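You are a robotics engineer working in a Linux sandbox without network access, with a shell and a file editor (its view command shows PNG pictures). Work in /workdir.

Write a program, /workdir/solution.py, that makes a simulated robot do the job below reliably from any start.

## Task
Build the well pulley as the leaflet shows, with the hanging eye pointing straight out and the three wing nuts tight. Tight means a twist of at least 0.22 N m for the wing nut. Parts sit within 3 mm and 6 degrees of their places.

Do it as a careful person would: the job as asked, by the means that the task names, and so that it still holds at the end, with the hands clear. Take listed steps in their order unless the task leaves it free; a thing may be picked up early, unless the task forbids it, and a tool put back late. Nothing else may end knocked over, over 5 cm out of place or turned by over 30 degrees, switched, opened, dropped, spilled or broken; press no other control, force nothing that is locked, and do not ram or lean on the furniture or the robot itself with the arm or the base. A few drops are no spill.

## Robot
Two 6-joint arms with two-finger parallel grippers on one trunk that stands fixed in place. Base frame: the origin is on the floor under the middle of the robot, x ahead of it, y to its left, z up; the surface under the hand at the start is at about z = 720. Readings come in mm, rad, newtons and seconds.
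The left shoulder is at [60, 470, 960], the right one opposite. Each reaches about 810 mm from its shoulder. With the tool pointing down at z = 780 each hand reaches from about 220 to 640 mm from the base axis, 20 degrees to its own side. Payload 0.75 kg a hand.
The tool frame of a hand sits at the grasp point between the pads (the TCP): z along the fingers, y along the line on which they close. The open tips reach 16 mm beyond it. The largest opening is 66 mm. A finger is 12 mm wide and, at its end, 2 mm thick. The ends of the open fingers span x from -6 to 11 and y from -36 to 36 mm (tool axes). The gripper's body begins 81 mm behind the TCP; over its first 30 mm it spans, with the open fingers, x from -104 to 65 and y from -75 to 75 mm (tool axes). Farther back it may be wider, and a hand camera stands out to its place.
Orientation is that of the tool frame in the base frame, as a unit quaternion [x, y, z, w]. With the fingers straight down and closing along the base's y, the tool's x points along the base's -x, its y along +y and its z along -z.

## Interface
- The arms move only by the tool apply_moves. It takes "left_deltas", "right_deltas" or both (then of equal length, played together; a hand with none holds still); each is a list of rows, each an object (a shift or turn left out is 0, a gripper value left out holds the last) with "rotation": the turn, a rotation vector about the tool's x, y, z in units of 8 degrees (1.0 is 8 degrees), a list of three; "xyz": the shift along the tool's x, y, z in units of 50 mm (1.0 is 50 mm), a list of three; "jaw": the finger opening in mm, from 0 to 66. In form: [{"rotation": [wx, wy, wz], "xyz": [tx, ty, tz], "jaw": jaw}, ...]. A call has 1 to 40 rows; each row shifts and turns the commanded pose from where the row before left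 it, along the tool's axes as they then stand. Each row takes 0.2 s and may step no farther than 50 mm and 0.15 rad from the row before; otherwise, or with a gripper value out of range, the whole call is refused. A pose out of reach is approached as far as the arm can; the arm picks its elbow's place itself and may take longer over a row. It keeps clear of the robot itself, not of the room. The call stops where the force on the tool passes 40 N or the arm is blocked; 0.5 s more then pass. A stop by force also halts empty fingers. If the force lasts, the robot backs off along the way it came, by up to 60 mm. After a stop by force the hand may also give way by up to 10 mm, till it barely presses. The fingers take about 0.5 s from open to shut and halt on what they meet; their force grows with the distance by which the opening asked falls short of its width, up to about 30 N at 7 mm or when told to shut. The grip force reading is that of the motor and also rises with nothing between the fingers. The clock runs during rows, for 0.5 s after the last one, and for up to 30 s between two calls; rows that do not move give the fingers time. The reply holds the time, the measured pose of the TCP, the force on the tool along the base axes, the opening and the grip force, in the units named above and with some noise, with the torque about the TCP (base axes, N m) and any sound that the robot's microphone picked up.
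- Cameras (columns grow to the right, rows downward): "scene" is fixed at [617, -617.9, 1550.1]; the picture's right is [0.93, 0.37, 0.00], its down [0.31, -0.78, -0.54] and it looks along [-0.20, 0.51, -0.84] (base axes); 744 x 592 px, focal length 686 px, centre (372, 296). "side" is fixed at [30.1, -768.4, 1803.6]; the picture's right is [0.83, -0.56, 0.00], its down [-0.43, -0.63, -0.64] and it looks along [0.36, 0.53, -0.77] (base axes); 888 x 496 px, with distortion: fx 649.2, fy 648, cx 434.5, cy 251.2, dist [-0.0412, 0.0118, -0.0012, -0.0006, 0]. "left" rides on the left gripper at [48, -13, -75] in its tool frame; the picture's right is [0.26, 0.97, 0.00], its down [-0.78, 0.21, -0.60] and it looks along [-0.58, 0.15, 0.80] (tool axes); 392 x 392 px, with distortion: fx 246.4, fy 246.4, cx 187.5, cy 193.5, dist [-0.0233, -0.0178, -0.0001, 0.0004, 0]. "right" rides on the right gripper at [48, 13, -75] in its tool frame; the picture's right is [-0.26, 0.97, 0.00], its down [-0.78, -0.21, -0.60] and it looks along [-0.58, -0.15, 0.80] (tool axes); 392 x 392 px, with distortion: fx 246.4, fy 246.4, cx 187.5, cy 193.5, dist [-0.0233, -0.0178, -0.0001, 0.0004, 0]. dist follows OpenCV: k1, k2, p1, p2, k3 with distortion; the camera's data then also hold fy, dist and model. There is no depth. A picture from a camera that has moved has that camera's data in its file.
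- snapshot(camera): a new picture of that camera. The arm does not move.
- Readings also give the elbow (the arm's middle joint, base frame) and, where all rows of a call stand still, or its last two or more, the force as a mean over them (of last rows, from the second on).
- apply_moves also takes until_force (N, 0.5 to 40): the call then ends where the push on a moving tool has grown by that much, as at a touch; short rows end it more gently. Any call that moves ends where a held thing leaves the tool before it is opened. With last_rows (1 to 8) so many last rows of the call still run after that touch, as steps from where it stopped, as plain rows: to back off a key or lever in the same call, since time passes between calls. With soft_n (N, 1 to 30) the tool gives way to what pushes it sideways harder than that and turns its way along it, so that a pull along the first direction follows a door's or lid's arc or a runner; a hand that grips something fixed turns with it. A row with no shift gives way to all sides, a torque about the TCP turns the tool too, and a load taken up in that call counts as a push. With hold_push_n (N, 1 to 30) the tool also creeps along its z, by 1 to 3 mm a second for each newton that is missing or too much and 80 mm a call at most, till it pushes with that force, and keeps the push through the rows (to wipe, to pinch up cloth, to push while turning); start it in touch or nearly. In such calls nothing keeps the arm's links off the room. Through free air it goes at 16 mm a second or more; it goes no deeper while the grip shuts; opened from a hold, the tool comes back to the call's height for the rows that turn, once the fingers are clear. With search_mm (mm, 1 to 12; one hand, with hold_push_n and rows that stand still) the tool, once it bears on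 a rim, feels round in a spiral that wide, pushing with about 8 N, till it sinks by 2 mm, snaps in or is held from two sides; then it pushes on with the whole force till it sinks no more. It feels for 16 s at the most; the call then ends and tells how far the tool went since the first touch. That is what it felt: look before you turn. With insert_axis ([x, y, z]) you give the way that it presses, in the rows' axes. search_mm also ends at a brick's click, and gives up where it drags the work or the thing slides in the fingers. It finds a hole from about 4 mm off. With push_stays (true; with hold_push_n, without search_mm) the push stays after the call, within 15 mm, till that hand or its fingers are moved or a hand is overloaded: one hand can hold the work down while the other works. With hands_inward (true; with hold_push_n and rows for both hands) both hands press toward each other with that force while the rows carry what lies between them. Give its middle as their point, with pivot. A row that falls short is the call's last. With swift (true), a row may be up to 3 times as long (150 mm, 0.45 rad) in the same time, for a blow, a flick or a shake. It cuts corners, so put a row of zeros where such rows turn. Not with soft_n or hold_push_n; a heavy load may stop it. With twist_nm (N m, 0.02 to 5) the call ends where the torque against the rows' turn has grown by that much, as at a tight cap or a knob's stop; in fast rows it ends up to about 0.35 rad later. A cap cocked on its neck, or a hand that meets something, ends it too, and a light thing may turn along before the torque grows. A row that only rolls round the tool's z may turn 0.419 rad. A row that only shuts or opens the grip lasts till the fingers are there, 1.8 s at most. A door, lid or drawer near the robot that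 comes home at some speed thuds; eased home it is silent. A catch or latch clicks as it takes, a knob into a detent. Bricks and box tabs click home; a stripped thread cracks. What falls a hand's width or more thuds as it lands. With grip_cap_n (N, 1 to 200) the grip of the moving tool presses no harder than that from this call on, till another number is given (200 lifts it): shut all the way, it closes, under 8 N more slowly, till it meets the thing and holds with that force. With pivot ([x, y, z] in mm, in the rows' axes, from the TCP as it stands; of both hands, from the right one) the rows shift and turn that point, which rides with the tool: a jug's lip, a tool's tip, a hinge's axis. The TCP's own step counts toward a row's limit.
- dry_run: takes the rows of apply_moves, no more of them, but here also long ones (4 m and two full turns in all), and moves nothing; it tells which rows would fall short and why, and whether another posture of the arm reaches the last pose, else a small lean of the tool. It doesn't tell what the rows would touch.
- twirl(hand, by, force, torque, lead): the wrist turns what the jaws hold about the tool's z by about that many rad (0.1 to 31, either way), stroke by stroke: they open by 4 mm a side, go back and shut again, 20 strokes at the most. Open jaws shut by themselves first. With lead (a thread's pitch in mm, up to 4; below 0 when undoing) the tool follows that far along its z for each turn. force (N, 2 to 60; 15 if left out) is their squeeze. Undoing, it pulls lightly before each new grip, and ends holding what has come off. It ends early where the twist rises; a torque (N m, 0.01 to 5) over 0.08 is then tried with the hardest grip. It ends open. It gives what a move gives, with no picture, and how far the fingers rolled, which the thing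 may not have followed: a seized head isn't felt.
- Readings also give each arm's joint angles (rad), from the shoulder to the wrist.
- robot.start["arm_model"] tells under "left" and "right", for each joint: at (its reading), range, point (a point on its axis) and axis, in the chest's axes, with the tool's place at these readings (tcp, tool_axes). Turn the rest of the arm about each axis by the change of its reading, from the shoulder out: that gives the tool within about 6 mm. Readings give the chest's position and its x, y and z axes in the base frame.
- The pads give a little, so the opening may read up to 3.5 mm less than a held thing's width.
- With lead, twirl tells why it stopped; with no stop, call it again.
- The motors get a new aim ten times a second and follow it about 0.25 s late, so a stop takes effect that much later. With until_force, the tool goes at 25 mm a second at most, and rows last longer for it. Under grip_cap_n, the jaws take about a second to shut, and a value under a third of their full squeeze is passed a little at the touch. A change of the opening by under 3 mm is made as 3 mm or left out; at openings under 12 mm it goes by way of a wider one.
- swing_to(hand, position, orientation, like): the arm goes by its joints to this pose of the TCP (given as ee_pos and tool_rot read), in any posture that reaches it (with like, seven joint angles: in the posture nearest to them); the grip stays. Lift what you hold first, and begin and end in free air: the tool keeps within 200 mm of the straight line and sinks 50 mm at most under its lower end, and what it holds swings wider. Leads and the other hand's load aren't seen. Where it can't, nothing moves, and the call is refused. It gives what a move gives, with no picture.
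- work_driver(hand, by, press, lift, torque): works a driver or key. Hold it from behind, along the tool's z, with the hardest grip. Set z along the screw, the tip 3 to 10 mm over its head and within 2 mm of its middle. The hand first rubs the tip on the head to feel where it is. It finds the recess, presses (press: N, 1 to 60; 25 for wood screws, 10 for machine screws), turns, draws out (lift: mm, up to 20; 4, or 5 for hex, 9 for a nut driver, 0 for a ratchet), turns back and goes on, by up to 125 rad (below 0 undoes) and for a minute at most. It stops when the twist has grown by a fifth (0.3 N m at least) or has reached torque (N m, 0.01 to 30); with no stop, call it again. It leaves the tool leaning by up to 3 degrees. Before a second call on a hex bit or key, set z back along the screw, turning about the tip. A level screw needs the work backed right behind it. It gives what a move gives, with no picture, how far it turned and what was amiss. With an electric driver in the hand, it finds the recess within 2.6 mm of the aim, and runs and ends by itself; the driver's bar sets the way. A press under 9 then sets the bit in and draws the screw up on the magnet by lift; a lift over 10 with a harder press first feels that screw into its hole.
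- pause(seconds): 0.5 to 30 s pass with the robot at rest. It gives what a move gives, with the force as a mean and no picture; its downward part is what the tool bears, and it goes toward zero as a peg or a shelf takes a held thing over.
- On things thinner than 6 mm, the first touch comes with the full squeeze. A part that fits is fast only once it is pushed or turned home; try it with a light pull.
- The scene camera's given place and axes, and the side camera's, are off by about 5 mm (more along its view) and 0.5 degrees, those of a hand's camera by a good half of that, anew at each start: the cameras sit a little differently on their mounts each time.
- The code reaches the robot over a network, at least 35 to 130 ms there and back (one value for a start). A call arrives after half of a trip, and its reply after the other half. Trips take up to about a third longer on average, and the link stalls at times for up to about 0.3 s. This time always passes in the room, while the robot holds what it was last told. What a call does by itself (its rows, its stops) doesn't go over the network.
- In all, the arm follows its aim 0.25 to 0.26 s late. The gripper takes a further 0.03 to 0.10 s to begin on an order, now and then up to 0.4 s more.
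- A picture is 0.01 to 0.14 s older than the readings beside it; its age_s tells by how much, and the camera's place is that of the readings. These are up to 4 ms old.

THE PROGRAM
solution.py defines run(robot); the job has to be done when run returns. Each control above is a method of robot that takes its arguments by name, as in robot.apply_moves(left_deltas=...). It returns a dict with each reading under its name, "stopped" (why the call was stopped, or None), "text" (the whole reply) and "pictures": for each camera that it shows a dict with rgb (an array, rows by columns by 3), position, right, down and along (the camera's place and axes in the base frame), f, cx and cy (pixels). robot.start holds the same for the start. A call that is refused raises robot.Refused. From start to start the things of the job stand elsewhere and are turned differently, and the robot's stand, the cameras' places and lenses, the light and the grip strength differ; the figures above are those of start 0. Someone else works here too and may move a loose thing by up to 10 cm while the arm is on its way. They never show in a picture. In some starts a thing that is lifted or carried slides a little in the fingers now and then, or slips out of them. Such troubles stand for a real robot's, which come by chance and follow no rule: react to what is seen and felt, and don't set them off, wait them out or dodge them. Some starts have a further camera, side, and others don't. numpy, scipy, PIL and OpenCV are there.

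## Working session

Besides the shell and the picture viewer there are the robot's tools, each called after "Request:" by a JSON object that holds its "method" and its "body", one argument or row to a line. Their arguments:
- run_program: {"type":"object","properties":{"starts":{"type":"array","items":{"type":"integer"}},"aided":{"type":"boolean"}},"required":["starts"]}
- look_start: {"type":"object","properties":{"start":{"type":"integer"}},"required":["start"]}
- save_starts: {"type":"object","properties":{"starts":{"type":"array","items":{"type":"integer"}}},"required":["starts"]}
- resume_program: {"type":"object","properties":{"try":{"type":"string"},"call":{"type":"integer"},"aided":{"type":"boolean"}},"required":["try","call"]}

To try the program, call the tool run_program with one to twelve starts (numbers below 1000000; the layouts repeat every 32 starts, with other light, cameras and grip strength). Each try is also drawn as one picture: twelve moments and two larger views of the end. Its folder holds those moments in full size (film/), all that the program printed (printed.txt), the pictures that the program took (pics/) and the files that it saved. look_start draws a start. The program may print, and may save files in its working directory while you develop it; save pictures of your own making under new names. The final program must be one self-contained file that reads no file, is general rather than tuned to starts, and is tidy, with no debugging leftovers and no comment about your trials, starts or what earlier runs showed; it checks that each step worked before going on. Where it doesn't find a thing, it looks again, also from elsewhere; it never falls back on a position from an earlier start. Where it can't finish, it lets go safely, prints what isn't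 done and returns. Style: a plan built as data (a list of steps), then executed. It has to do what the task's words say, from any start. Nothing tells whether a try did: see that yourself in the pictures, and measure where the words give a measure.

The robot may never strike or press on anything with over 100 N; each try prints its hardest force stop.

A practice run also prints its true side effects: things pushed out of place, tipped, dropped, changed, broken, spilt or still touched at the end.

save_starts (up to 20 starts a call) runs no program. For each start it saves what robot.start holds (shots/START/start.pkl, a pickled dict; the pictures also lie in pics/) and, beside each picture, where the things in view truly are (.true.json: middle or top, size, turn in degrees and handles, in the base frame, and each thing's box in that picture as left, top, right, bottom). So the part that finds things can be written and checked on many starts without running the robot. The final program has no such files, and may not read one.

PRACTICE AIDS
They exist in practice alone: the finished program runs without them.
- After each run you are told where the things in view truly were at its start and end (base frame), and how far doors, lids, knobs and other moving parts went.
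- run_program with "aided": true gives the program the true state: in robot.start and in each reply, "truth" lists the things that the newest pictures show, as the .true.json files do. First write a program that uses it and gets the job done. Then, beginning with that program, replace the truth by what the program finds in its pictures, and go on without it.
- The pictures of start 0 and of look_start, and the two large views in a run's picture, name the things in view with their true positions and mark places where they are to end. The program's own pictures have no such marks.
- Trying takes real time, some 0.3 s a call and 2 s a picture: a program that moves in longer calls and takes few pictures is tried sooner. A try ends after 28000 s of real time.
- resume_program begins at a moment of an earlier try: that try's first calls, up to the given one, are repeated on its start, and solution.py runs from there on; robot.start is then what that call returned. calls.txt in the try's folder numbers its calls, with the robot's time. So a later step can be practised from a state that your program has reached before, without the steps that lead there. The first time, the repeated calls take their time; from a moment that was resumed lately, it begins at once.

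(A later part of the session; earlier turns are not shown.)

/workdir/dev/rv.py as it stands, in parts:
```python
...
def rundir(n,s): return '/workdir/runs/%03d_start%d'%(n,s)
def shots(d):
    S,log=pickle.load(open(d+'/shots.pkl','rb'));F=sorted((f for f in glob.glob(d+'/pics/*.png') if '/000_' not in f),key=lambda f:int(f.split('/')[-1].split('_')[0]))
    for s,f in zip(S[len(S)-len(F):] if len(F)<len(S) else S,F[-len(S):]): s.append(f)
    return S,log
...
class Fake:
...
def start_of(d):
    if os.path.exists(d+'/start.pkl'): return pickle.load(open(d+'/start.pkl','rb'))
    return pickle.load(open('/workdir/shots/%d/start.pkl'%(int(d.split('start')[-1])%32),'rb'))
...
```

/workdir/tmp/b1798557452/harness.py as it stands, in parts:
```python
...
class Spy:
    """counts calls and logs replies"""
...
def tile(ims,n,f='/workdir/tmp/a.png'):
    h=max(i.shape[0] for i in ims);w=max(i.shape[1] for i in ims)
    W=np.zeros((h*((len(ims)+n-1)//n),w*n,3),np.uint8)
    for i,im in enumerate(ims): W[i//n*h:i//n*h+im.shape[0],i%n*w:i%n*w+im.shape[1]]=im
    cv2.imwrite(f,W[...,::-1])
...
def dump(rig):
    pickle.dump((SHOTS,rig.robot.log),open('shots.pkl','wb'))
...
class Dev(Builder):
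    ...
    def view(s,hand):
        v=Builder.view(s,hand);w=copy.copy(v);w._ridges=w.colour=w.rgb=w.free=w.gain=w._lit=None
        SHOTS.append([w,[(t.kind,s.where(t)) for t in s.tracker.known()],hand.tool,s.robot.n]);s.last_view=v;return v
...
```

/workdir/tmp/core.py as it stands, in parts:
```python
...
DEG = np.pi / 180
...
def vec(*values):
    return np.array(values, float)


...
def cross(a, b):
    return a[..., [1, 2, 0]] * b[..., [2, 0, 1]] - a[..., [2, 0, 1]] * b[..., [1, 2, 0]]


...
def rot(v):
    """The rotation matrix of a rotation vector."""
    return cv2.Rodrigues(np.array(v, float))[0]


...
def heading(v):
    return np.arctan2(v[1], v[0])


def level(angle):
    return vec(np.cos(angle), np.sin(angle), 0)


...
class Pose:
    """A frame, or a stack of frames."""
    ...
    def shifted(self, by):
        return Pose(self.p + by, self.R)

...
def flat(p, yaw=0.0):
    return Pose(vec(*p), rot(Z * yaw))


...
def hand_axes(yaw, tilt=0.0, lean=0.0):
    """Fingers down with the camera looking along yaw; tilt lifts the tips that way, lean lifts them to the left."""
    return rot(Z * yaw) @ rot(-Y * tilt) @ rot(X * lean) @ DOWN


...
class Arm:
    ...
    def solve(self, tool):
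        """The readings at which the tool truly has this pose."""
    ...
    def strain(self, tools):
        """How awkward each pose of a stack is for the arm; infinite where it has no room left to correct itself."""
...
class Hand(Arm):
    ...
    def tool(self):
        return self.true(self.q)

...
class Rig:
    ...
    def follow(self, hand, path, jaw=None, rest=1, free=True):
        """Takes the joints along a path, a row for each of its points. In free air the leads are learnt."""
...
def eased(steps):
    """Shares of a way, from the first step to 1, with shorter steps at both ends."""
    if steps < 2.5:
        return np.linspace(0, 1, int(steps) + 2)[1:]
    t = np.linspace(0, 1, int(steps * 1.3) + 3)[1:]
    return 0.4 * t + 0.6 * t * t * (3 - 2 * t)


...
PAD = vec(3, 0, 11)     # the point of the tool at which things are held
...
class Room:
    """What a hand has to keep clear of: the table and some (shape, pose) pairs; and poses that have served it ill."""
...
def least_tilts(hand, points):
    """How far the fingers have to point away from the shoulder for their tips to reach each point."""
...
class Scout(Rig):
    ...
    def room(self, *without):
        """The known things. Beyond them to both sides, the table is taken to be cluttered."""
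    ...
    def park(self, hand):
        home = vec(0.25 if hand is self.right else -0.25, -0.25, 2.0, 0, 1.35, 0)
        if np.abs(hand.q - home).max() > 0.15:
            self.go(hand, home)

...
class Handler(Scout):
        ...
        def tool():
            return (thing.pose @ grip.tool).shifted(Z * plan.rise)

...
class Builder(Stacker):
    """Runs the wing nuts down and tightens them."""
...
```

View /workdir/tmp/leaf.png

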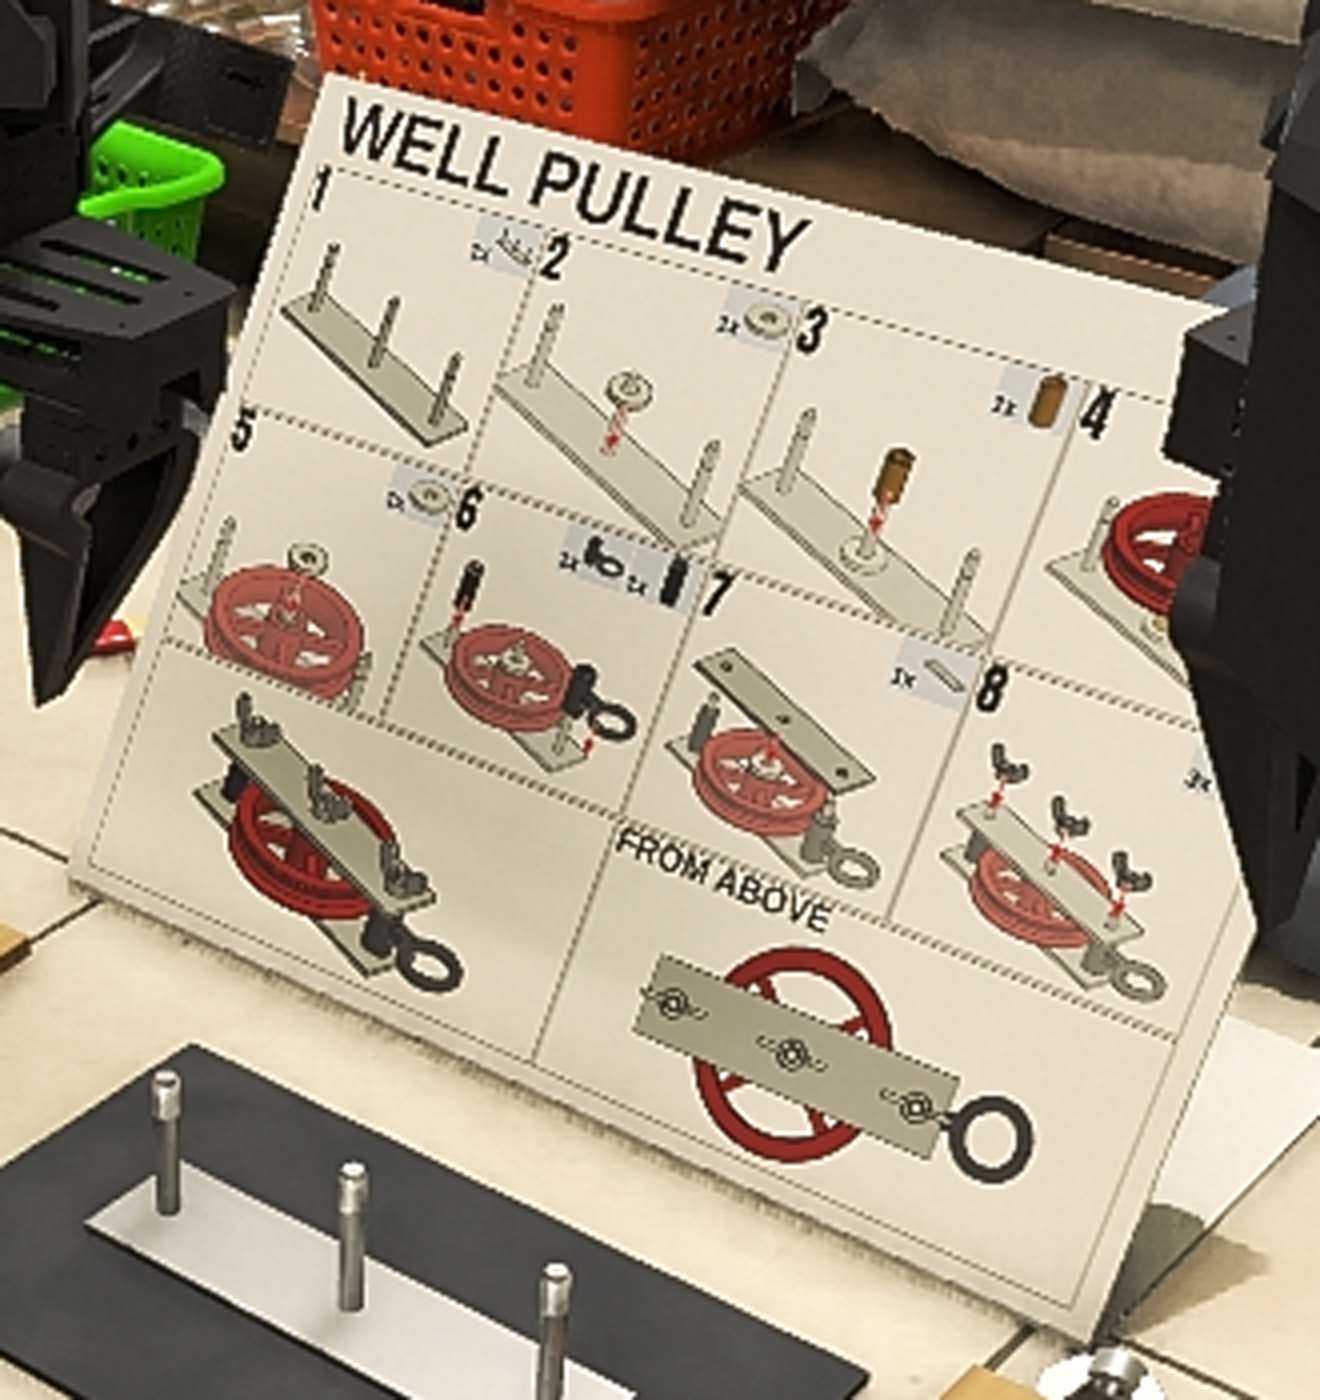

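```bash
cd /workdir; cat dev/rv.py dev/sub.py dev/build.py; cat exp/torque.py; sed -n 1,149p src/p1_geometry.py
```

```text
import sys;sys.path[:0]=['/workdir/tmp','/workdir/dev']
from harness import *
import glob
def rundir(n,s): return '/workdir/runs/%03d_start%d'%(n,s)
def shots(d):
    S,log=pickle.load(open(d+'/shots.pkl','rb'));F=sorted((f for f in glob.glob(d+'/pics/*.png') if '/000_' not in f),key=lambda f:int(f.split('/')[-1].split('_')[0]))
    for s,f in zip(S[len(S)-len(F):] if len(F)<len(S) else S,F[-len(S):]): s.append(f)
    return S,log
def picture(d,S):
    v=S[0];v.rgb=cv2.imread(S[4])[...,::-1].copy();v.free=np.ones(v.rgb.shape[:2],np.uint8);return v
def crop(d,S,z=2,half=None,kind=None,pairs=True,pt=vec(2,0,20)):
    v=picture(d,S);c=S[2].out(pt)
    if kind: c=min((p.out(SHAPES[k].centre) for k,p in S[1] if k==kind),key=lambda p:norm(v.pixels(p)-190)+1000*(v.pose.into(p)[2]<0))
    return overlay(v,[(SHAPES[k],p) for k,p in S[1]] if pairs else [],z,(c,half) if half else None)
def show(items,z=2,n=4,half=None,**k):
    "items: (run, start, [shot numbers as in the log]) ..."
    ims=[]
    for r,s,idx in items:
        d=rundir(r,s);S=shots(d)[0]
        ims+=[crop(d,S[i-1],z,half,**k) for i in idx]
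    tile(ims,n)
def calls(r,s,a,b,h='right'):
    for n,k,kw,x in shots(rundir(r,s))[1]:
        if a<=n<=b and k=='apply_moves':
            m=[key for key in kw if 'deltas' in key][0];h=m.split('_')[0]
            print(n,h[0],len(kw[m]),x[h+'_ee_pos'],'F',x[h+'_ft_force'],'w',x[h+'_grip_width'],np.round(x[h+'_joint angles'],2)[[0,1,3,4,5,6]].tolist(),(x['stopped'] or '')[:50])
def aims(r,s,a,b,h='right'):
    "commanded joints against measured ones, call by call"
    st=pickle.load(open(glob.glob(f'/workdir/shots/{s%32}/start.pkl')[0],'rb'));arm=Arm(st,h);cmd=None
    for n,k,kw,x in shots(rundir(r,s))[1]:
        if cmd is None: cmd=arm.read(st)
        if k!='apply_moves' or h+'_deltas' not in kw: continue
        path=[]
        for row in kw[h+'_deltas']:
            cmd=cmd@Pose(vec(*row.get('xyz',(0,0,0)))*50,rot(vec(*row.get('rotation',(0,0,0)))*8*DEG));path.append(arm.inverse(cmd))
        q=arm.inverse(arm.read(x))
        if a<=n<=b:
            i=int(x['stopped'].split('row ')[1].split()[0])-1 if x['stopped'] and 'row ' in x['stopped'] else -1
            print(n,len(path),'q',(q/DEG).round(1),'aim-q',((path[i]-q)/DEG).round(1),'F',x[h+'_ft_force'],'w',x[h+'_grip_width'],(x['stopped'] or '')[11:70])
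        if x['stopped']: cmd=arm.read(x)
import json
class Fake:
    Refused=RuntimeError
    def __init__(s,start): s.start=start
def start_of(d):
    if os.path.exists(d+'/start.pkl'): return pickle.load(open(d+'/start.pkl','rb'))
    return pickle.load(open('/workdir/shots/%d/start.pkl'%(int(d.split('start')[-1])%32),'rb'))
def refeed(rig,s):
    "a view rebuilt from a logged shot"
    w=s[0];pic=dict(rgb=cv2.imread(s[4])[...,::-1].copy(),position=w.pose.p,right=w.pose.R[:,0],down=w.pose.R[:,1],along=w.pose.R[:,2],f=w.f[0],fy=w.f[1],cx=w.middle[0]+.5,cy=w.middle[1]+.5,dist=w.dist)
    for n,h in rig.hands.items(): rig._note_joints(h,w.joints[n])
    v=View(w.name,pic,w.joints,w.jaws);rig.tracker.mask_fingers(v);return v
def truths(L,upto=1e9):
    T={}
    for n,k,kw,x in L:
        if n<=upto:
            for t in x.get('truth',[]): T[t['name']]=t
    return T
def rig_at(r,st,shot,cls=None):
    "a builder whose things lie as at a logged shot"
    d=rundir(r,st);S,L=shots(d);rig=(cls or Builder)(Fake(start_of(d)));used=[]
    for k,p in S[shot-1][1]:
        t=next(t for t in rig.tracker.things if t.kind==k and t not in used);used.append(t);t.pose=p
    return rig
def rig_full(r,st,shot,cls=None,seats=()):
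    "a builder as at a logged shot: arm errors fitted to the logged camera poses, parts on seats held by the base"
    d=rundir(r,st);S,L=shots(d);rig=rig_at(r,st,shot,cls);T=rig.tracker
    for t in T.things:
        if t.pose is not None: T.put(t,t.pose,(.5,.5,.2,.003,.003,.005))
    for name in rig.hands:
        mine=[s[0] for s in S[:shot] if s[0].name==name][-14:]
        for it in range(3):
            cov=T.cov.copy()
            for w in mine:
                v=copy.copy(w);tw=T.aim(v);rows=twist_about_origin(-v.pose.p)@tw
                for i in range(6):
                    T.aim(v);miss=np.r_[w.pose.p-v.pose.p,rotvec(w.pose.R@v.pose.R.T)]
                    T._take_in(rows[i],miss[i],(1.5,.4*DEG)[i>2])
            if it<2: T.cov=cov
    for seat in seats:
        t=min((t for t in rig.all(seat.kind) if t.holder is None and t.pose is not None),key=lambda t:norm(t.pose.p-rig.stud(seat,seat.height)))
        T.put(t,rig.base.pose.inv()@t.pose,SEATED/2,rig.base);rig.seated[seat]=t
    return rig,S,L
STACK=[LOW_WASHER,BUSH,WHEEL,HIGH_WASHER,SLEEVE,EYE,TOP_STRAP]
def scatter(series,w=260,h=260,title=''):
    "series: (x,y,colour)"
    im=np.full((h,w,3),255,np.uint8);xs=np.concatenate([s[0] for s in series]);ys=np.concatenate([s[1] for s in series])
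    x0,x1=np.percentile(xs,(.5,99.5));y0,y1=np.percentile(ys,(.5,99.5))
    f=lambda x,y:(int(10+(x-x0)/(x1-x0+1e-9)*(w-20)),int(h-20-(y-y0)/(y1-y0+1e-9)*(h-40)))
    cv2.line(im,f(x0,0),f(x1,0),(200,200,200));cv2.line(im,f(0,y0),f(0,y1),(200,200,200))
    for X_,Y_,c in series:
        for x,y in zip(X_,Y_): cv2.circle(im,f(x,y),1,c,-1)
    cv2.putText(im,'%s y %.2f..%.2f'%(title,y0,y1),(3,12),0,.4,(0,0,0));cv2.putText(im,'x %.2f..%.2f'%(x0,x1),(3,h-4),0,.4,(0,0,0));cv2.rectangle(im,(0,0),(w-1,h-1),(0,0,0))
    return im
import glob
def sub(f,a,b,n=1):
    f=glob.glob(f'/workdir/src/{f}*')[0] if '/' not in f else f
    s=open(f).read();assert s.count(a)>=1,(f,a);assert n==0 or s.count(a)==1,('many',f,a);open(f,'w').write(s.replace(a,b))
def cut(f,a,b,new):
    "replace from the start of a up to the start of b"
    f=glob.glob(f'/workdir/src/{f}*')[0] if '/' not in f else f
    s=open(f).read();i=s.index(a);j=s.index(b,i+1) if b else len(s);open(f,'w').write(s[:i]+new+s[j:])
import glob,sys
def source(upto='p9'):
    return ''.join(open(f).read() for f in sorted(glob.glob('/workdir/src/p*.py')) if f.split('/')[-1][:2]<=upto)
if __name__=='__main__':
    s=source(sys.argv[1] if len(sys.argv)>1 else 'p9')
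    for f in sys.argv[2:]: s+='\n\n'+open(f).read()
    open('/workdir/solution.py','w').write(s)
class Exp(Dev):
    def angles(s,seat):
        tr=s.robot.truth;b=[t for t in tr if t['name']=='studded strap']
        n=min((t for t in tr if t['name']=='wing nut'),key=lambda t:norm(vec(*t['centre'])-s.stud(seat)),default=None)
        return (n['yaw']-b[0]['yaw'],b[0]['yaw'],b[0]['centre'][0],b[0]['centre'][1]) if b and n else (0,0,0,0)
    def bear_down(s,hand,goal,press):
        t=Dev.bear_down(s,hand,goal,press)
        s.trace.append((s.robot.n,press,t,(hand.aim-hand.q-hand.drag[:,0])[5]*11.5,hand.force[2],*s.angles(s.at),hand.tool.p[2],hand.q[5]/DEG,hand.width,between(hand.tool.axis,-Z)/DEG,*hand.force[:2]));return t
    def grip_hub(s,hand,seat):
        s.at=seat;Dev.grip_hub(s,hand,seat);s.trace=[];s.traces.append((seat.along,hand.name,s.trace));s.L(' hub',s.base.pose.into(hand.tool.out(Z*16))-X*seat.along)
    traces=[]
    def probe(s,hand,seat,script):
        s.grip_hub(hand,seat);start=hand.tool;q5=hand.q[5]
        for press,way,count,until in script:
            for _ in range(8):
                if abs(hand.force[2]-press)>3: s.bear_down(hand,hand.tool,press+np.sign(press-hand.force[2])*2)
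            tw=[0,0]
            for _ in range(count):
                goal=hand.tool.turned(rot(-Z*way*.05),s.stud(seat))
                if not hand.reaches(hand.solve(goal)): break
                tw.append(s.bear_down(hand,goal,press))
                if np.mean(tw[-3:])>until: break
                if len(s.trace)>9 and abs(s.trace[-1][6]-s.trace[-9][6])>7: break
        s.look(hand,[s.base]);s.L(' hub after',s.base.pose.into(hand.tool.out(Z*16))-X*seat.along)
        s.leave_hub(hand,seat,q5-hand.q[5]);s.measure(seat)
    def tighten(s,seat):
        Dev.tighten(s,seat);hand=s.nearer_hand(s.stud(seat));s.L(' TIGHT',s.twists[seat])
        if seat in s.probed: return
        s.probed.append(seat)
        if seat is NUTS[0]:
            s.probe(hand,seat,[(24,-1,30,9)]);s.probe(hand,seat,[(24,-1,30,9)])
            s.probe(hand,seat,[(24,1,8,9),(24,-1,8,9),(10,1,8,9),(10,-1,8,9),(2,1,8,9),(2,-1,8,9),(31,1,8,9),(31,-1,8,9)])
            for _ in range(4):
                s.probe(hand,seat,[(10,1,30,.28)])
                if np.mean([x[2] for x in s.trace[-3:]])>.25: break
            s.probe(hand,seat,[(10,1,3,9),(30,1,3,9),(10,1,3,9),(30,1,40,.75)])
        else: s.probe(hand,seat,[(30,1,40,.9)])
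    probed=[]
def run(robot):
    try: dev_run(robot,cls=Exp)
    finally: pickle.dump(Exp.traces,open('traces.pkl','wb'))
"""Builds the well pulley with two arms.

The hand cameras fit the outlines of known shapes. One Kalman filter holds the places of all things and the
errors of both arms, so that every picture also calibrates the arm that took it. Lengths are in mm, angles in rad.
"""
import os

os.environ.setdefault("OPENBLAS_NUM_THREADS", "1")

from contextlib import suppress
from copy import copy
from dataclasses import dataclass
from functools import cached_property

import cv2
import numpy as np
from scipy.spatial import ConvexHull, cKDTree

cv2.setNumThreads(1)

# ---------------------------------------------------------------------------------------------------- geometry

DEG = np.pi / 180
X, Y, Z = np.eye(3)
TABLE = 720.0
norm = np.linalg.norm


def vec(*values):
    return np.array(values, float)


def unit(v):
    return v / np.maximum(norm(v, axis=-1, keepdims=True), 1e-12)


def cross(a, b):
    return a[..., [1, 2, 0]] * b[..., [2, 0, 1]] - a[..., [2, 0, 1]] * b[..., [1, 2, 0]]


def skew(v):
    return np.array([[0, -v[2], v[1]], [v[2], 0, -v[0]], [-v[1], v[0], 0]])


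def rot(v):
    """The rotation matrix of a rotation vector."""
    return cv2.Rodrigues(np.array(v, float))[0]


def rotvec(R):
    """The rotation vector of a rotation matrix."""
    w = vec(R[2, 1] - R[1, 2], R[0, 2] - R[2, 0], R[1, 0] - R[0, 1]) / 2
    sine, cosine = norm(w), (np.trace(R) - 1) / 2
    if sine < 1e-4:
        return w if cosine > 0 else cv2.Rodrigues(R)[0].ravel()
    return w * np.arctan2(sine, cosine) / sine


def wrap(angle, period=2 * np.pi):
    return (angle + period / 2) % period - period / 2


def heading(v):
    return np.arctan2(v[1], v[0])


def level(angle):
    return vec(np.cos(angle), np.sin(angle), 0)


def between(a, b):
    return np.arctan2(norm(cross(a, b)), a @ b)


def swing(a, b):
    """The shortest rotation that takes direction a to direction b."""
    axis = cross(a, b)
    if norm(axis) < 1e-9:
        axis = cross(a, X if abs(a[0]) < 0.9 else Y)
    return rot(unit(axis) * between(a, b))


def quaternion_matrix(quat):
    x, y, z, w = unit(vec(*quat))
    return np.eye(3) + 2 * w * skew((x, y, z)) + 2 * skew((x, y, z)) @ skew((x, y, z))


@dataclass(frozen=True)
class Pose:
    """A frame, or a stack of frames."""
    p: np.ndarray
    R: np.ndarray

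    def __matmul__(self, other):
        return Pose(self.p + (self.R @ other.p[..., None])[..., 0], self.R @ other.R)

    def __getitem__(self, index):
        return Pose(self.p[index], self.R[index])

    def inv(self):
        return Pose(-self.R.T @ self.p, self.R.T)

    def out(self, points):
        """Points of this frame in the outer frame."""
        return points @ self.R.T + self.p

    def into(self, points):
        return (points - self.p) @ self.R

    def shifted(self, by):
        return Pose(self.p + by, self.R)

    def turned(self, R, about=None):
        about = self.p if about is None else about
        return Pose(about + R @ (self.p - about), R @ self.R)

    def nudged(self, twist):
        return Pose(self.p + twist[:3], rot(twist[3:]) @ self.R)

    def toward(self, other, share):
        return Pose(self.p + (other.p - self.p) * share, rot(rotvec(other.R @ self.R.T) * share) @ self.R)

    @property
    def axis(self):
        return self.R[..., 2]

    @property
    def yaw(self):
        return heading(self.R[:, 0])

    @property
    def tilt(self):
        return between(self.axis, Z)


def flat(p, yaw=0.0):
    return Pose(vec(*p), rot(Z * yaw))


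def stack(poses):
    return Pose(np.array([pose.p for pose in poses]), np.array([pose.R for pose in poses]))


def box(size, centre):
    return vec(*centre) + np.array([(i, j, k) for i in (-1, 1) for j in (-1, 1) for k in (-1, 1)]) * vec(*size) / 2


def lathe(profile, at=(0, 0), sides=24):
    """The corners of a solid of revolution with this (radius, height) profile."""
```

```bash
cd /workdir; cp -r src tmp/src_028; cat > dev/q46.py <<'E'
from rv import *
st=start_of(rundir(28,171));rig=Builder(Fake(st))
def holder(base,end,lean,flip,along=82):
    inward=base.yaw+np.pi*(end>0)
    R=hand_axes(inward,lean*DEG)@rot(Z*np.pi*flip)
    return Pose(base.out(vec(end*along,0,41))-R@PAD,R)
def parts(tool,w): return [(BODY,tool)]+[(sh,tool.shifted(tool.R[:,1]*s*w/2)) for s,sh in FINGERS.items()]
for base in (flat((440,-50,725),-95*DEG),flat((475,-30,725),-100*DEG),flat((410,-90,725),-108*DEG),flat((430,40,725),-105*DEG)):
  print('base',base.p)
  for end,helper,hand in ((1,rig.right,rig.left),(-1,rig.left,rig.right)):
    for lean in (30,40,50,60):
      for flip in (0,1):
        t=holder(base,end,lean,flip);q=helper.solve(t);room=Room(parts(t,47))
        low=t.out(BODY.corners)[:,2].min()
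        out=[]
        for along in (0,-end*75):
            g=[]
            for yaw in range(0,360,30):
                place=base.out(vec(along,0,51.3))
                lean_=rot(cross(level(heading(place-hand.shoulder)),Z)*least_tilts(hand,place));R=lean_@hand_axes(base.yaw+np.pi*(end<0)+yaw*DEG);w=Pose(place-R@PAD,R)
                g.append(min(room.gap(sh,p,99) for sh,p in parts(w,30)))
            out.append(np.round(g).astype(int) if along==0 else round(min(g)))
            if along==0: tl=least_tilts(hand,place)/DEG
        print(helper.name,lean,flip,'strain %.1f'%helper.strain(t),(q/DEG).round(),'low %.0f'%low,'wtilt %.0f'%tl,*out)
E
cd dev; python3 q46.py
```

```text
base [440. -50. 725.]
right 30 0 strain 0.4 [ 33.  48.  89.  46.  33. -89.] low 814 wtilt 16 [-26 -22   2  -4  -6  -1   6  -1   6  -5  -7   3] 11
right 30 1 strain 0.4 [32. 48. 89. 47. 33. 89.] low 803 wtilt 16 [ 4  7 11 16 15 22 25 20 14 15 10 10] 36
right 40 0 strain 0.9 [  30.   48.   93.   70.   34. -114.] low 796 wtilt 16 [-13  -7  14  14  13  17  25  19  17  14  11  17] 29
right 40 1 strain 0.8 [29. 49. 94. 71. 34. 64.] low 777 wtilt 16 [16 27 27 29 33 35 37 35 28 28 26 18] 49
right 50 0 strain 1.6 [  27.   51.   96.   88.   41. -134.] low 777 wtilt 16 [11 11 32 36 32 38 44 38 32 37 32 22] 49
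right 50 1 strain 1.4 [26. 51. 96. 89. 41. 45.] low 751 wtilt 16 [30 35 38 41 44 45 47 45 39 42 41 27] 50
right 60 0 strain 2.3 [  24.   54.   97.  100.   50. -147.] low 758 wtilt 16 [31 29 49 46 46 47 47 46 49 46 46 31] 50
right 60 1 strain 2.0 [ 23.  55.  97. 100.  51.  32.] low 725 wtilt 16 [40 45 49 46 47 47 47 46 48 46 47 40] 50
left 30 0 strain 0.4 [-40.  60.  62. -35.  45.  77.] low 814 wtilt 0 [-23 -25  -9  -6  -8 -16 -12 -16  -8  -6  -9 -25] 6
left 30 1 strain 0.5 [ -40.   60.   63.  -36.   44. -101.] low 803 wtilt 0 [-22 -12  -2  -1  -1   4  12   4  -1  -1  -2 -12] 34
left 40 0 strain 0.8 [-37.  60.  68. -54.  42.  96.] low 796 wtilt 0 [-21 -19   4   8   6   0   5   0   6   8   4 -19] 27
left 40 1 strain 0.8 [-37.  60.  68. -55.  42. -83.] low 777 wtilt 0 [-7 -5  9 14 12 19 26 19 12 14  9 -5] 49
left 50 0 strain 1.4 [-35.  61.  71. -72.  44. 114.] low 777 wtilt 0 [-15  -6  17  18  17  19  26  19  17  18  17  -6] 47
left 50 1 strain 1.2 [-34.  62.  72. -73.  44. -65.] low 751 wtilt 0 [ 9  9 23 27 25 31 37 31 25 27 23  9] 51
left 60 0 strain 2.1 [-33.  64.  73. -87.  50. 129.] low 758 wtilt 0 [11  9 29 44 35 41 49 41 35 44 29  9] 51
left 60 1 strain 1.9 [-32.  65.  73. -87.  50. -51.] low 725 wtilt 0 [22 18 38 43 41 44 51 44 41 43 38 18] 51
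base [475. -30. 725.]
right 30 0 strain 0.4 [ 34.  51.  81.  41.  33. -78.] low 814 wtilt 17 [-24 -22   0  -6  -6   0   4  -3   7  -6  -7   2] 16
right 30 1 strain 0.5 [ 34.  51.  82.  42.  33. 100.] low 803 wtilt 17 [ 0  5 10 13 11 19 22 15 12 13 11 12] 35
right 40 0 strain 0.9 [  31.   51.   86.   67.   32. -105.] low 796 wtilt 17 [-15  -8  14  13  11  17  23  18  18  13  11  20] 31
right 40 1 strain 0.8 [31. 52. 87. 68. 32. 73.] low 777 wtilt 17 [13 25 24 26 30 32 36 32 25 26 27 20] 49
right 50 0 strain 1.6 [  28.   53.   90.   90.   37. -128.] low 777 wtilt 17 [10  9 29 34 33 35 42 35 36 35 29 27] 49
right 50 1 strain 1.4 [28. 54. 91. 90. 37. 50.] low 751 wtilt 17 [27 33 36 40 42 43 47 42 39 40 39 27] 49
right 60 0 strain 2.4 [  26.   56.   92.  104.   46. -144.] low 758 wtilt 17 [31 30 49 46 46 46 47 46 49 46 46 33] 49
right 60 1 strain 2.1 [ 26.  57.  92. 104.  46.  35.] low 725 wtilt 17 [37 43 49 45 46 46 47 45 49 45 46 37] 49
left 30 0 strain 0.4 [-35.  66.  50. -34.  55.  82.] low 814 wtilt 8 [-20 -15  -9  -7  -2  -8  -5  -8  -8  -7  -8 -26] 6
left 30 1 strain 0.5 [-35.  66.  51. -34.  54. -97.] low 803 wtilt 8 [-10  -1   4   7   6  11  17  12   7   8   3  -8] 34
left 40 0 strain 0.8 [-32.  66.  55. -48.  53.  96.] low 796 wtilt 8 [-20  -2   7   8   9  12  17  12   8   8   8 -17] 27
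left 40 1 strain 0.8 [-32.  66.  56. -49.  52. -83.] low 777 wtilt 8 [ 7  7 19 21 19 25 30 25 21 21 18 12] 49
left 50 0 strain 1.3 [-30.  67.  58. -63.  54. 109.] low 777 wtilt 8 [ 1 11 25 31 24 27 34 28 25 30 24  1] 47
left 50 1 strain 1.2 [-29.  68.  58. -63.  54. -70.] low 751 wtilt 8 [21 20 31 34 34 38 44 38 33 35 31 24] 51
left 60 0 strain 1.9 [-28.  70.  59. -75.  59. 120.] low 758 wtilt 8 [21 21 44 46 46 47 50 49 46 46 44 23] 51
left 60 1 strain 1.8 [-27.  71.  59. -75.  59. -59.] low 725 wtilt 8 [32 30 45 46 46 47 50 48 45 46 46 33] 51
base [410. -90. 725.]
right 30 0 strain 1.0 [ 35.  39. 108.  64.  20. -95.] low 814 wtilt 20 [-22 -22   1  -2  -5   7   8   3   8  -3  -4   5] 17
right 30 1 strain 1.0 [ 34.  39. 109.  66.  20.  82.] low 803 wtilt 20 [ 4  9 12 15 15 22 25 21 15 16 15 17] 40
right 40 0 strain 1.6 [  32.   40.  113.  101.   25. -135.] low 796 wtilt 20 [-11  -7  17  16  15  20  27  21  22  16  13  24] 35
right 40 1 strain 1.3 [ 31.  40. 114. 103.  26.  42.] low 777 wtilt 20 [17 29 24 29 34 35 39 35 28 28 28 23] 48
right 50 0 strain 2.0 [  29.   43.  116.  119.   37. -156.] low 777 wtilt 20 [12 12 33 37 35 39 46 39 42 38 35 31] 48
right 50 1 strain 1.7 [ 28.  44. 117. 120.  38.  22.] low 751 wtilt 20 [31 38 38 43 45 45 46 45 42 42 38 31] 48
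right 60 0 strain 8.5 [  26.   48.  118.  127.   51. -167.] low 758 wtilt 20 [33 33 49 46 46 46 46 46 49 46 46 39] 48
right 60 1 strain 2.3 [ 25.  49. 118. 127.  52.  12.] low 725 wtilt 20 [41 46 49 46 46 46 46 46 49 46 46 41] 48
left 30 0 strain 0.4 [-43.  69.  45. -33.  57.  81.] low 814 wtilt 0 [-23 -25  -9  -6  -8 -16 -12 -16  -8  -6  -9 -25] 6
left 30 1 strain 0.5 [-43.  69.  46. -33.  57. -98.] low 803 wtilt 0 [-22 -12  -2  -1  -1   4  12   4  -1  -1  -2 -12] 34
left 40 0 strain 0.8 [-40.  68.  50. -47.  54.  94.] low 796 wtilt 0 [-21 -19   4   8   6   0   5   0   6   8   4 -19] 27
left 40 1 strain 0.8 [-40.  68.  51. -47.  54. -85.] low 777 wtilt 0 [-7 -5  9 14 12 19 26 19 12 14  9 -5] 49
left 50 0 strain 1.3 [-38.  69.  54. -61.  55. 107.] low 777 wtilt 0 [-15  -6  17  18  17  19  26  19  17  18  17  -6] 47
left 50 1 strain 1.2 [-37.  70.  54. -61.  55. -73.] low 751 wtilt 0 [ 9  9 23 27 25 31 37 31 25 27 23  9] 51
left 60 0 strain 1.9 [-36.  72.  55. -74.  59. 118.] low 758 wtilt 0 [11  9 29 44 35 41 49 41 35 44 29  9] 51
left 60 1 strain 1.8 [-35.  73.  55. -74.  59. -62.] low 725 wtilt 0 [22 18 38 43 41 44 51 44 41 43 38 18] 51
base [430.  40. 725.]
right 30 0 strain 0.7 [ 46.  51.  80.  35.  25. -58.] low 814 wtilt 0 [-23 -25  -9  -6  -8 -16 -12 -16  -8  -6  -9 -25] 6
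right 30 1 strain 0.9 [ 46.  51.  82.  36.  25. 120.] low 803 wtilt 0 [-22 -12  -2  -1  -1   4  12   4  -1  -1  -2 -12] 34
right 40 0 strain 1.3 [ 44.  51.  88.  74.  20. -97.] low 796 wtilt 0 [-21 -19   4   8   6   0   5   0   6   8   4 -19] 27
right 40 1 strain 1.3 [44. 51. 89. 76. 20. 79.] low 777 wtilt 0 [-7 -5  9 14 12 19 26 19 12 14  9 -5] 49
right 50 0 strain 2.1 [  42.   52.   93.  110.   26. -135.] low 777 wtilt 0 [-15  -6  17  18  17  19  26  19  17  18  17  -6] 47
right 50 1 strain 1.8 [ 42.  52.  94. 112.  27.  43.] low 751 wtilt 0 [ 9  9 23 27 25 31 37 31 25 27 23  9] 51
right 60 0 strain 2.7 [  40.   55.   96.  128.   38. -154.] low 758 wtilt 0 [11  9 29 44 35 41 49 41 35 44 29  9] 51
right 60 1 strain 2.3 [ 40.  56.  96. 128.  39.  25.] low 725 wtilt 0 [22 18 38 43 41 44 51 44 41 43 38 18] 51
left 30 0 strain 0.5 [-31.  55.  73. -39.  50.  99.] low 814 wtilt 13 [-19  -9  -8  -4  -2  -1   6  -1  -6  -4  -7 -22] 6
left 30 1 strain 0.4 [-30.  55.  73. -39.  50. -80.] low 803 wtilt 13 [ 3  4 14 18 15 23 28 23 14 18 15  6] 34
left 40 0 strain 0.9 [-28.  57.  75. -53.  52. 112.] low 796 wtilt 13 [-13   5  11  15  15  18  24  18  13  14  11  -7] 27
left 40 1 strain 0.8 [-27.  57.  75. -53.  52. -67.] low 777 wtilt 13 [18 18 26 31 31 36 39 36 32 32 24 24] 49
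left 50 0 strain 1.4 [-24.  59.  76. -64.  57. 124.] low 777 wtilt 13 [12 15 33 37 34 39 44 37 35 37 34 11] 47
left 50 1 strain 1.2 [-24.  60.  76. -64.  57. -55.] low 751 wtilt 13 [32 27 37 42 42 46 49 46 44 42 39 34] 51
left 60 0 strain 2.0 [-22.  63.  75. -74.  64. 133.] low 758 wtilt 13 [33 29 47 46 47 47 49 48 47 46 47 32] 51
left 60 1 strain 1.8 [-22.  64.  75. -74.  64. -47.] low 725 wtilt 13 [43 42 45 46 46 46 49 48 46 45 46 47] 51
```

```bash
cd /workdir; cat > exp/two.py <<'E'
import harness
def run(robot):
    harness.LOG=open('log.txt','w');spy=Spy(robot);rig=Dev(spy)
    base=flat((440,-40,815),-95*DEG)
    def holder(end,lean,along=82):
        R=hand_axes(base.yaw+np.pi*(end>0),lean*DEG)@rot(Z*np.pi)
        return Pose(base.out(vec(end*along,0,41))-R@PAD,R)
    def move(h,t,jaw=None):
        q=h.solve(t);n=np.abs((q-h.q)*vec(550,550,400,200,200,150)).max()/28
        rig.follow(h,[h.q+(q-h.q)*s for s in eased(n)],jaw)
    for end,helper,hand in ((1,rig.right,rig.left),(-1,rig.left,rig.right)):
        rig.park(hand);rig.park(helper)
        for lean in (50,):
            move(helper,holder(end,lean),47)
            for along in (-end*75,-end*30,0):
                def tool(yaw):
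                    R=hand_axes(base.yaw+np.pi*(end<0)+yaw*DEG);return Pose(base.out(vec(along,0,51.3))-R@PAD,R)
                try:
                    move(hand,tool(180),27)
                except Trouble as t: print('move',along,t)
                spy.snapshot(camera='scene');rig.view(helper);rig.view(hand)
                for sign in (1,-1):
                    rows=[{'rotation':[0,0,sign*15/8]}]*12
                    r=spy.dry_run(**{hand.name+'_deltas':rows})
                    print(hand.name,lean,along,sign,'q5 %.0f'%(hand.q[5]/DEG),r['text'][:500].replace('\n',' '))
            rows=[{'xyz':(hand.tool.R.T@base.R[:,0]*end*5/50).tolist()}]*14
            r=spy.dry_run(**{hand.name+'_deltas':rows});print('closer',r['text'][:700].replace('\n',' '))
            move(hand,tool(180).shifted(-base.R[:,0]*end*90))
    dump(rig)
E
dev/mk.sh exp/two.py
```

```text
(no output)
```

Request:
{"method": "run_program", "body": {
  "starts": [171],
  "aided": true
}}

```text
start 171: the program ran to its end; ended at 70 s after 46 calls; force stops 0; side effects: none; picture: runs/029_start171/film.png
truly, at the start (base frame, mm): studded strap middle [451.0, -48.0, 753.0], turned -89.0 degrees; nylon washer middle [410.0, -290.0, 739.0], turned -90.0 degrees; nylon washer middle [410.0, -348.0, 739.0], turned -90.0 degrees; brass bush middle [519.0, -247.0, 742.0], turned -16.0 degrees; pulley wheel middle [436.0, 228.0, 742.0], turned 20.0 degrees; spacer sleeve middle [285.0, -350.0, 728.0], turned -88.0 degrees; hanging eye middle [466.0, -372.0, 736.0], turned 95.0 degrees; drilled strap middle [424.0, 350.0, 739.0], turned -4.0 degrees; wing nut middle [295.0, -230.0, 726.0], turned -84.0 degrees; wing nut middle [345.0, -405.0, 726.0], turned 7.0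 degrees; wing nut middle [541.0, -342.0, 726.0], turned -172.0 degrees; rubber work mat middle [451.0, -48.0, 722.0], turned -89.0 degrees; small parts board middle [415.0, -290.0, 732.0], turned -90.0 degrees; wheel board middle [419.0, 280.0, 729.0], turned -94.0 degrees; leaflet middle [650.0, -10.0, 853.0], turned -90.0 degrees; blue t-shirt middle [464.0, -656.0, 765.0], its own corners (two of the hem, then the upper outer ends) [[563.0, -700.0, 722.0], [530.0, -681.0, 721.0], [560.0, -616.0, 750.0], [561.0, -631.0, 724.0]], the middle of its top edge [405.0, -634.0, 798.0], 12% lying open
truly, at the end (base frame, mm): studded strap middle [451.0, -48.0, 753.0], turned -89.0 degrees; nylon washer middle [410.0, -290.0, 739.0], turned -90.0 degrees; nylon washer middle [410.0, -348.0, 739.0], turned -90.0 degrees; brass bush middle [519.0, -247.0, 742.0], turned -16.0 degrees; pulley wheel middle [436.0, 228.0, 742.0], turned 20.0 degrees; spacer sleeve middle [285.0, -350.0, 728.0], turned -88.0 degrees; hanging eye middle [466.0, -372.0, 736.0], turned 95.0 degrees; drilled strap middle [424.0, 350.0, 739.0], turned -4.0 degrees; wing nut middle [295.0, -230.0, 726.0], turned -84.0 degrees; wing nut middle [345.0, -405.0, 726.0], turned 7.0 degrees; wing nut middle [541.0, -342.0, 726.0], turned -172.0 degrees; rubber work mat middle [451.0, -48.0, 722.0], turned -89.0 degrees; leaflet middle [650.0, -10.0, 853.0], turned -90.0 degrees; small parts board middle [415.0, -290.0, 732.0], turned -90.0 degrees; wheel board middle [419.0, 280.0, 729.0], turned -94.0 degrees; paint brush middle [769.0, 278.0, 726.0], turned -28.0 degrees
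left 50 -75 1 q5 -134 every row is in reach
left 50 -75 -1 q5 -134 left hand would fall short: row 3, 4, 5, 6, 7, 8, 9, 10, 11, 12 (row 3: joint 6 at its end (1 is at the shoulder); short by 1.0 mm and 0.07 rad; another posture of the arm reaches the last pose)
left 50 -30 1 q5 -136 every row is in reach
left 50 -30 -1 q5 -136 left hand would fall short: row 3, 4, 5, 6, 7, 8, 9, 10, 11, 12 (row 3: joint 2, 6 at its end (1 is at the shoulder); short by 1.0 mm and 0.105 rad; another posture of the arm reaches the last pose)
left 50 0 1 q5 -138 every row is in reach
left 50 0 -1 q5 -138 left hand would fall short: row 3, 4, 5, 6, 7, 8, 9, 10, 11, 12 (row 3: joint 2, 6 at its end (1 is at the shoulder); short by 1.0 mm and 0.14 rad; another posture of the arm reaches the last pose)
closer left hand would fall short: row 2, 3, 5, 6, 7, 8, 9, 11, 12, 13, 14 (row 2: joint 2 at its end (1 is at the shoulder); short by 7.0 mm and 0.0 rad; no clear posture reaches the last pose from here; it does with the tool turned by [-0.401, -0.332, 0.0] rad about the base axes)
right 50 75 1 q5 139 right hand would fall short: row 3, 4, 5, 6, 7, 8, 9, 10, 11, 12 (row 3: joint 6 at its end (1 is at the shoulder); short by 2.0 mm and 0.14 rad; another posture of the arm reaches the last pose)
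right 50 75 -1 q5 139 every row is in reach
right 50 30 1 q5 141 right hand would fall short: row 3, 4, 5, 6, 7, 8, 9, 10, 11, 12 (row 3: joint 6 at its end (1 is at the shoulder); short by 1.0 mm and 0.209 rad; another posture of the arm reaches the last pose)
right 50 30 -1 q5 141 every row is in reach
right 50 0 1 q5 143 right hand would fall short: row 3, 4, 5, 6, 7, 8, 9, 10, 11, 12 (row 3: joint 6 at its end (1 is at the shoulder); short by 1.0 mm and 0.227 rad; another posture of the arm reaches the last pose)
right 50 0 -1 q5 143 every row is in reach
closer right hand would fall short: row 6, 7, 8, 9, 10, 11, 12, 13, 14 (row 6: the arm is stretched; short by 4.0 mm and 0.0 rad; no clear posture reaches the last pose from here; it does with the tool turned by [0.524, -0.052, 0.0] rad about the base axes)
```

```bash
cd /workdir/dev; ls ../runs/029_start171/pics | head -40; cat > q47.py <<'E'
from rv import *
d=rundir(29,171);F=sorted(glob.glob(d+'/pics/*_scene.png'))[1:]
ims=[cv2.resize(cv2.imread(f)[100:420,180:560,::-1],None,fx=1.6,fy=1.6,interpolation=cv2.INTER_CUBIC) for f in F[:6]]
tile(ims,3)
E
python3 q47.py
```

```text
000_left.json
000_left.png
000_right.json
000_right.png
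000_scene.json
000_scene.png
000_side.json
000_side.png
008_scene.json
008_scene.png
009_right.json
009_right.png
010_left.json
010_left.png
014_scene.json
014_scene.png
015_right.json
015_right.png
016_left.json
016_left.png
020_scene.json
020_scene.png
021_right.json
021_right.png
022_left.json
022_left.png
035_scene.json
035_scene.png
036_left.json
036_left.png
037_right.json
037_right.png
041_scene.json
041_scene.png
042_left.json
042_left.png
043_right.json
043_right.png
047_scene.json
047_scene.png
```

View /workdir/tmp/a.png

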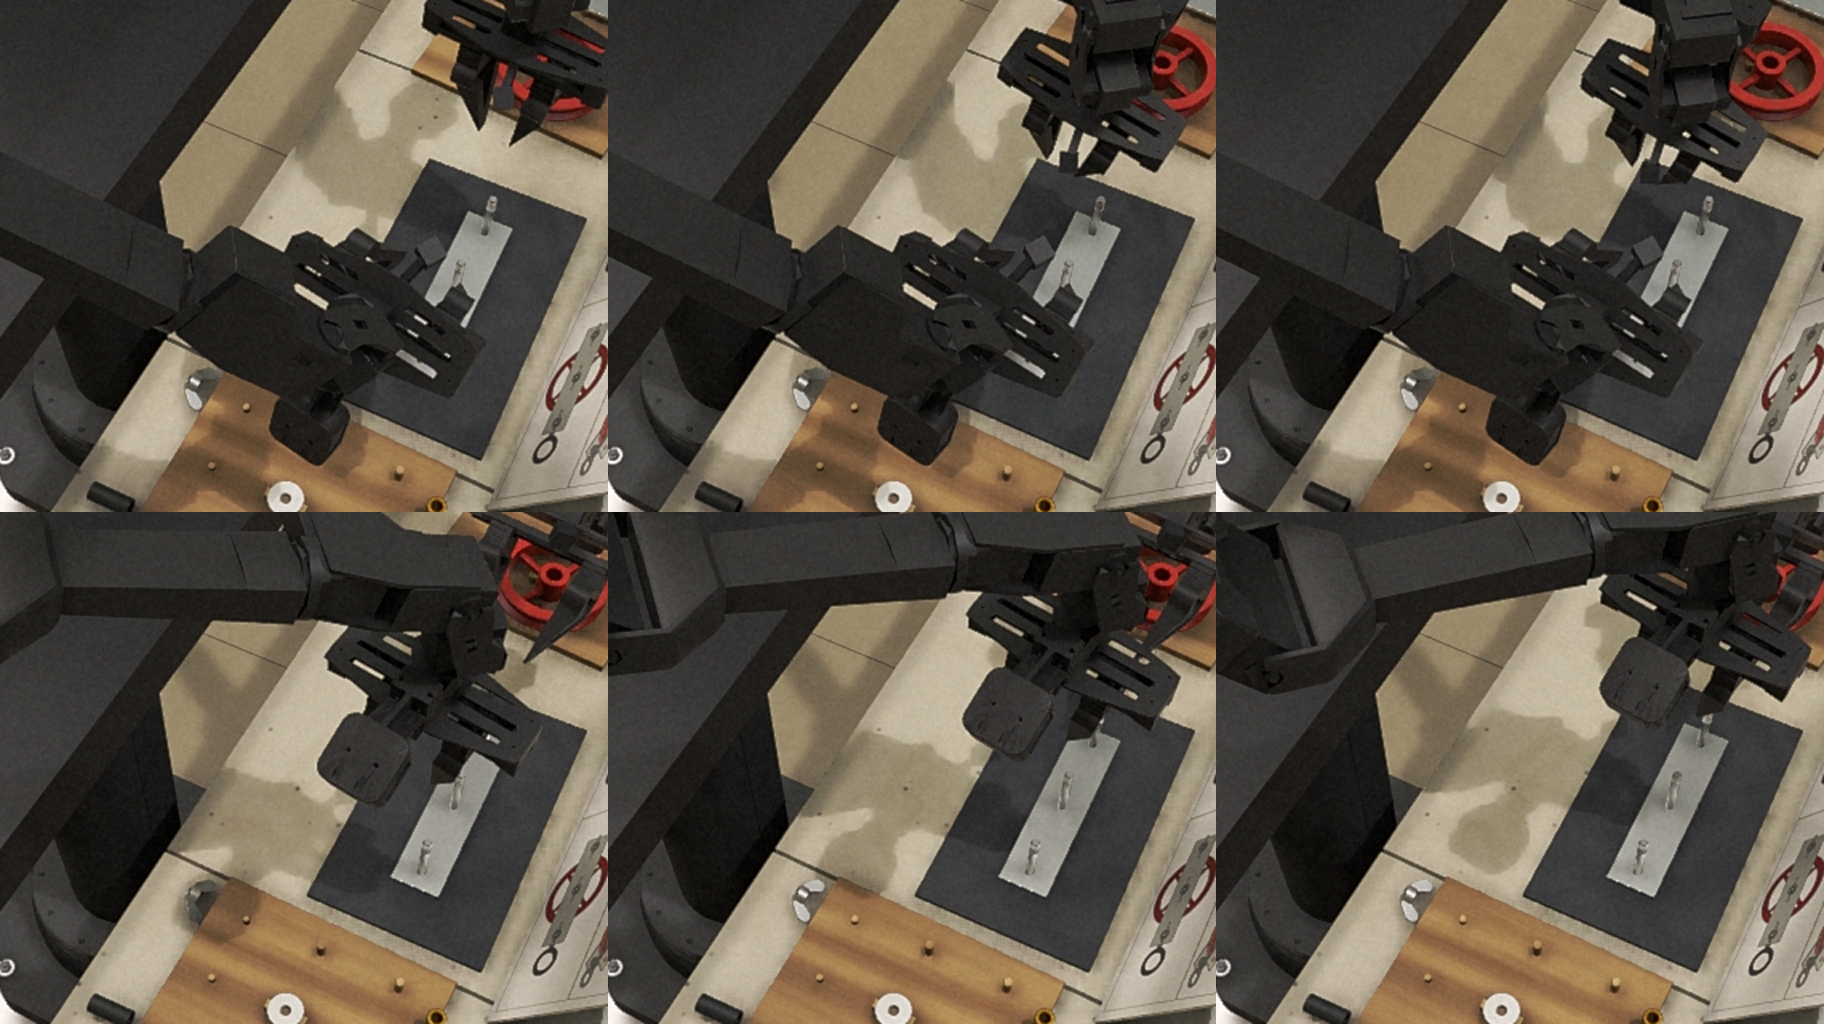

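```bash
cd /workdir/dev; cat ../runs/029_start171/log.txt; python3 - <<'E'
from rv import *
S,L=shots(rundir(29,171))
for n,k,kw,x in L:
    if k=='apply_moves': print(n,[ (a,len(b)) for a,b in kw.items()],x['left_ee_pos'],x['right_ee_pos'],[k for k in x if 'reach' in k or 'short' in k or 'clear' in k],x['stopped'],np.round(vec(*x['left_joint angles'])/DEG),np.round(vec(*x['right_joint angles'])/DEG))
E
```

```text
1 [('left_deltas', 32)] [279.6, 413.7, 1003.8] [380.6, -339.6, 1063.0] [] None [ 13. -26.   0. 126.   1.  77.  -1.] [22. -2.  0. 92.  0. 91. 22.]
2 [('right_deltas', 16)] [279.2, 413.9, 1003.7] [279.7, -414.4, 1003.5] [] None [ 13. -26.   0. 126.   1.  77.  -1.] [ 14. -26.   0. 126.   0.  77.  -0.]
3 [('right_deltas', 26)] [278.5, 414.2, 1003.5] [432.9, -130.3, 859.3] [] None [ 13. -26.   0. 126.   1.  77.  -1.] [ 28.  28.   0. 107.  75.  42.  65.]
4 [('left_deltas', 39)] [439.1, 30.6, 878.1] [434.3, -129.3, 859.1] [] None [ 49.  56.   0.  35.   0.  89. 134.] [ 28.  28.   0. 107.  75.  42.  65.]
10 [('left_deltas', 11)] [410.1, 34.6, 814.1] [434.5, -129.1, 859.0] [] None [ 51.  68.   0.  23.   0. 101. 136.] [ 28.  28.   0. 106.  75.  42.  65.]
16 [('left_deltas', 7)] [393.4, 25.1, 804.1] [434.6, -129.1, 858.8] [] None [ 53.  69.   0.  24.   0. 100. 138.] [ 28.  28.   0. 106.  75.  42.  65.]
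23 [('left_deltas', 10)] [446.0, 53.7, 873.5] [434.6, -129.0, 858.6] [] None [ 47.  51.   0.  45.   0.  85. 132.] [ 28.  28.   0. 106.  75.  42.  65.]
24 [('right_deltas', 28)] [446.6, 53.9, 875.0] [279.6, -413.6, 1002.8] [] None [ 47.  51.   0.  45.   0.  85. 132.] [ 14. -26.   0. 126.   1.  78.  -1.]
25 [('left_deltas', 39)] [279.7, 413.9, 1005.1] [278.5, -414.7, 1002.5] [] None [ 14. -26.   0. 126.   1.  77.  -1.] [ 14. -26.   0. 126.   0.  78.  -1.]
26 [('left_deltas', 31)] [440.5, 45.0, 861.2] [278.0, -414.9, 1002.6] [] None [34. 39.  0. 86. 65. 49. 76.] [ 14. -26.   0. 126.   0.  78.  -1.]
27 [('right_deltas', 30)] [440.7, 44.5, 860.7] [432.7, -117.7, 876.6] [] None [34. 39.  0. 85. 65. 49. 76.] [ 44.  37.   0.  70.  -1.  73. 139.]
33 [('right_deltas', 7)] [440.8, 44.3, 860.5] [435.3, -71.6, 876.7] [] None [34. 39.  0. 85. 65. 49. 76.] [ 47.  44.   0.  56.   1.  79. 141.]
39 [('right_deltas', 7)] [440.8, 44.3, 860.3] [441.1, -43.2, 877.6] [] None [34. 39.  0. 85. 65. 49. 76.] [ 48.  52.   0.  41.  -0.  87. 143.]
46 [('right_deltas', 13)] [441.0, 43.9, 860.1] [429.0, -133.6, 871.6] [] None [34. 39.  0. 85. 65. 49. 76.] [ 42.  35.   0.  75.  -0.  71. 137.]
```

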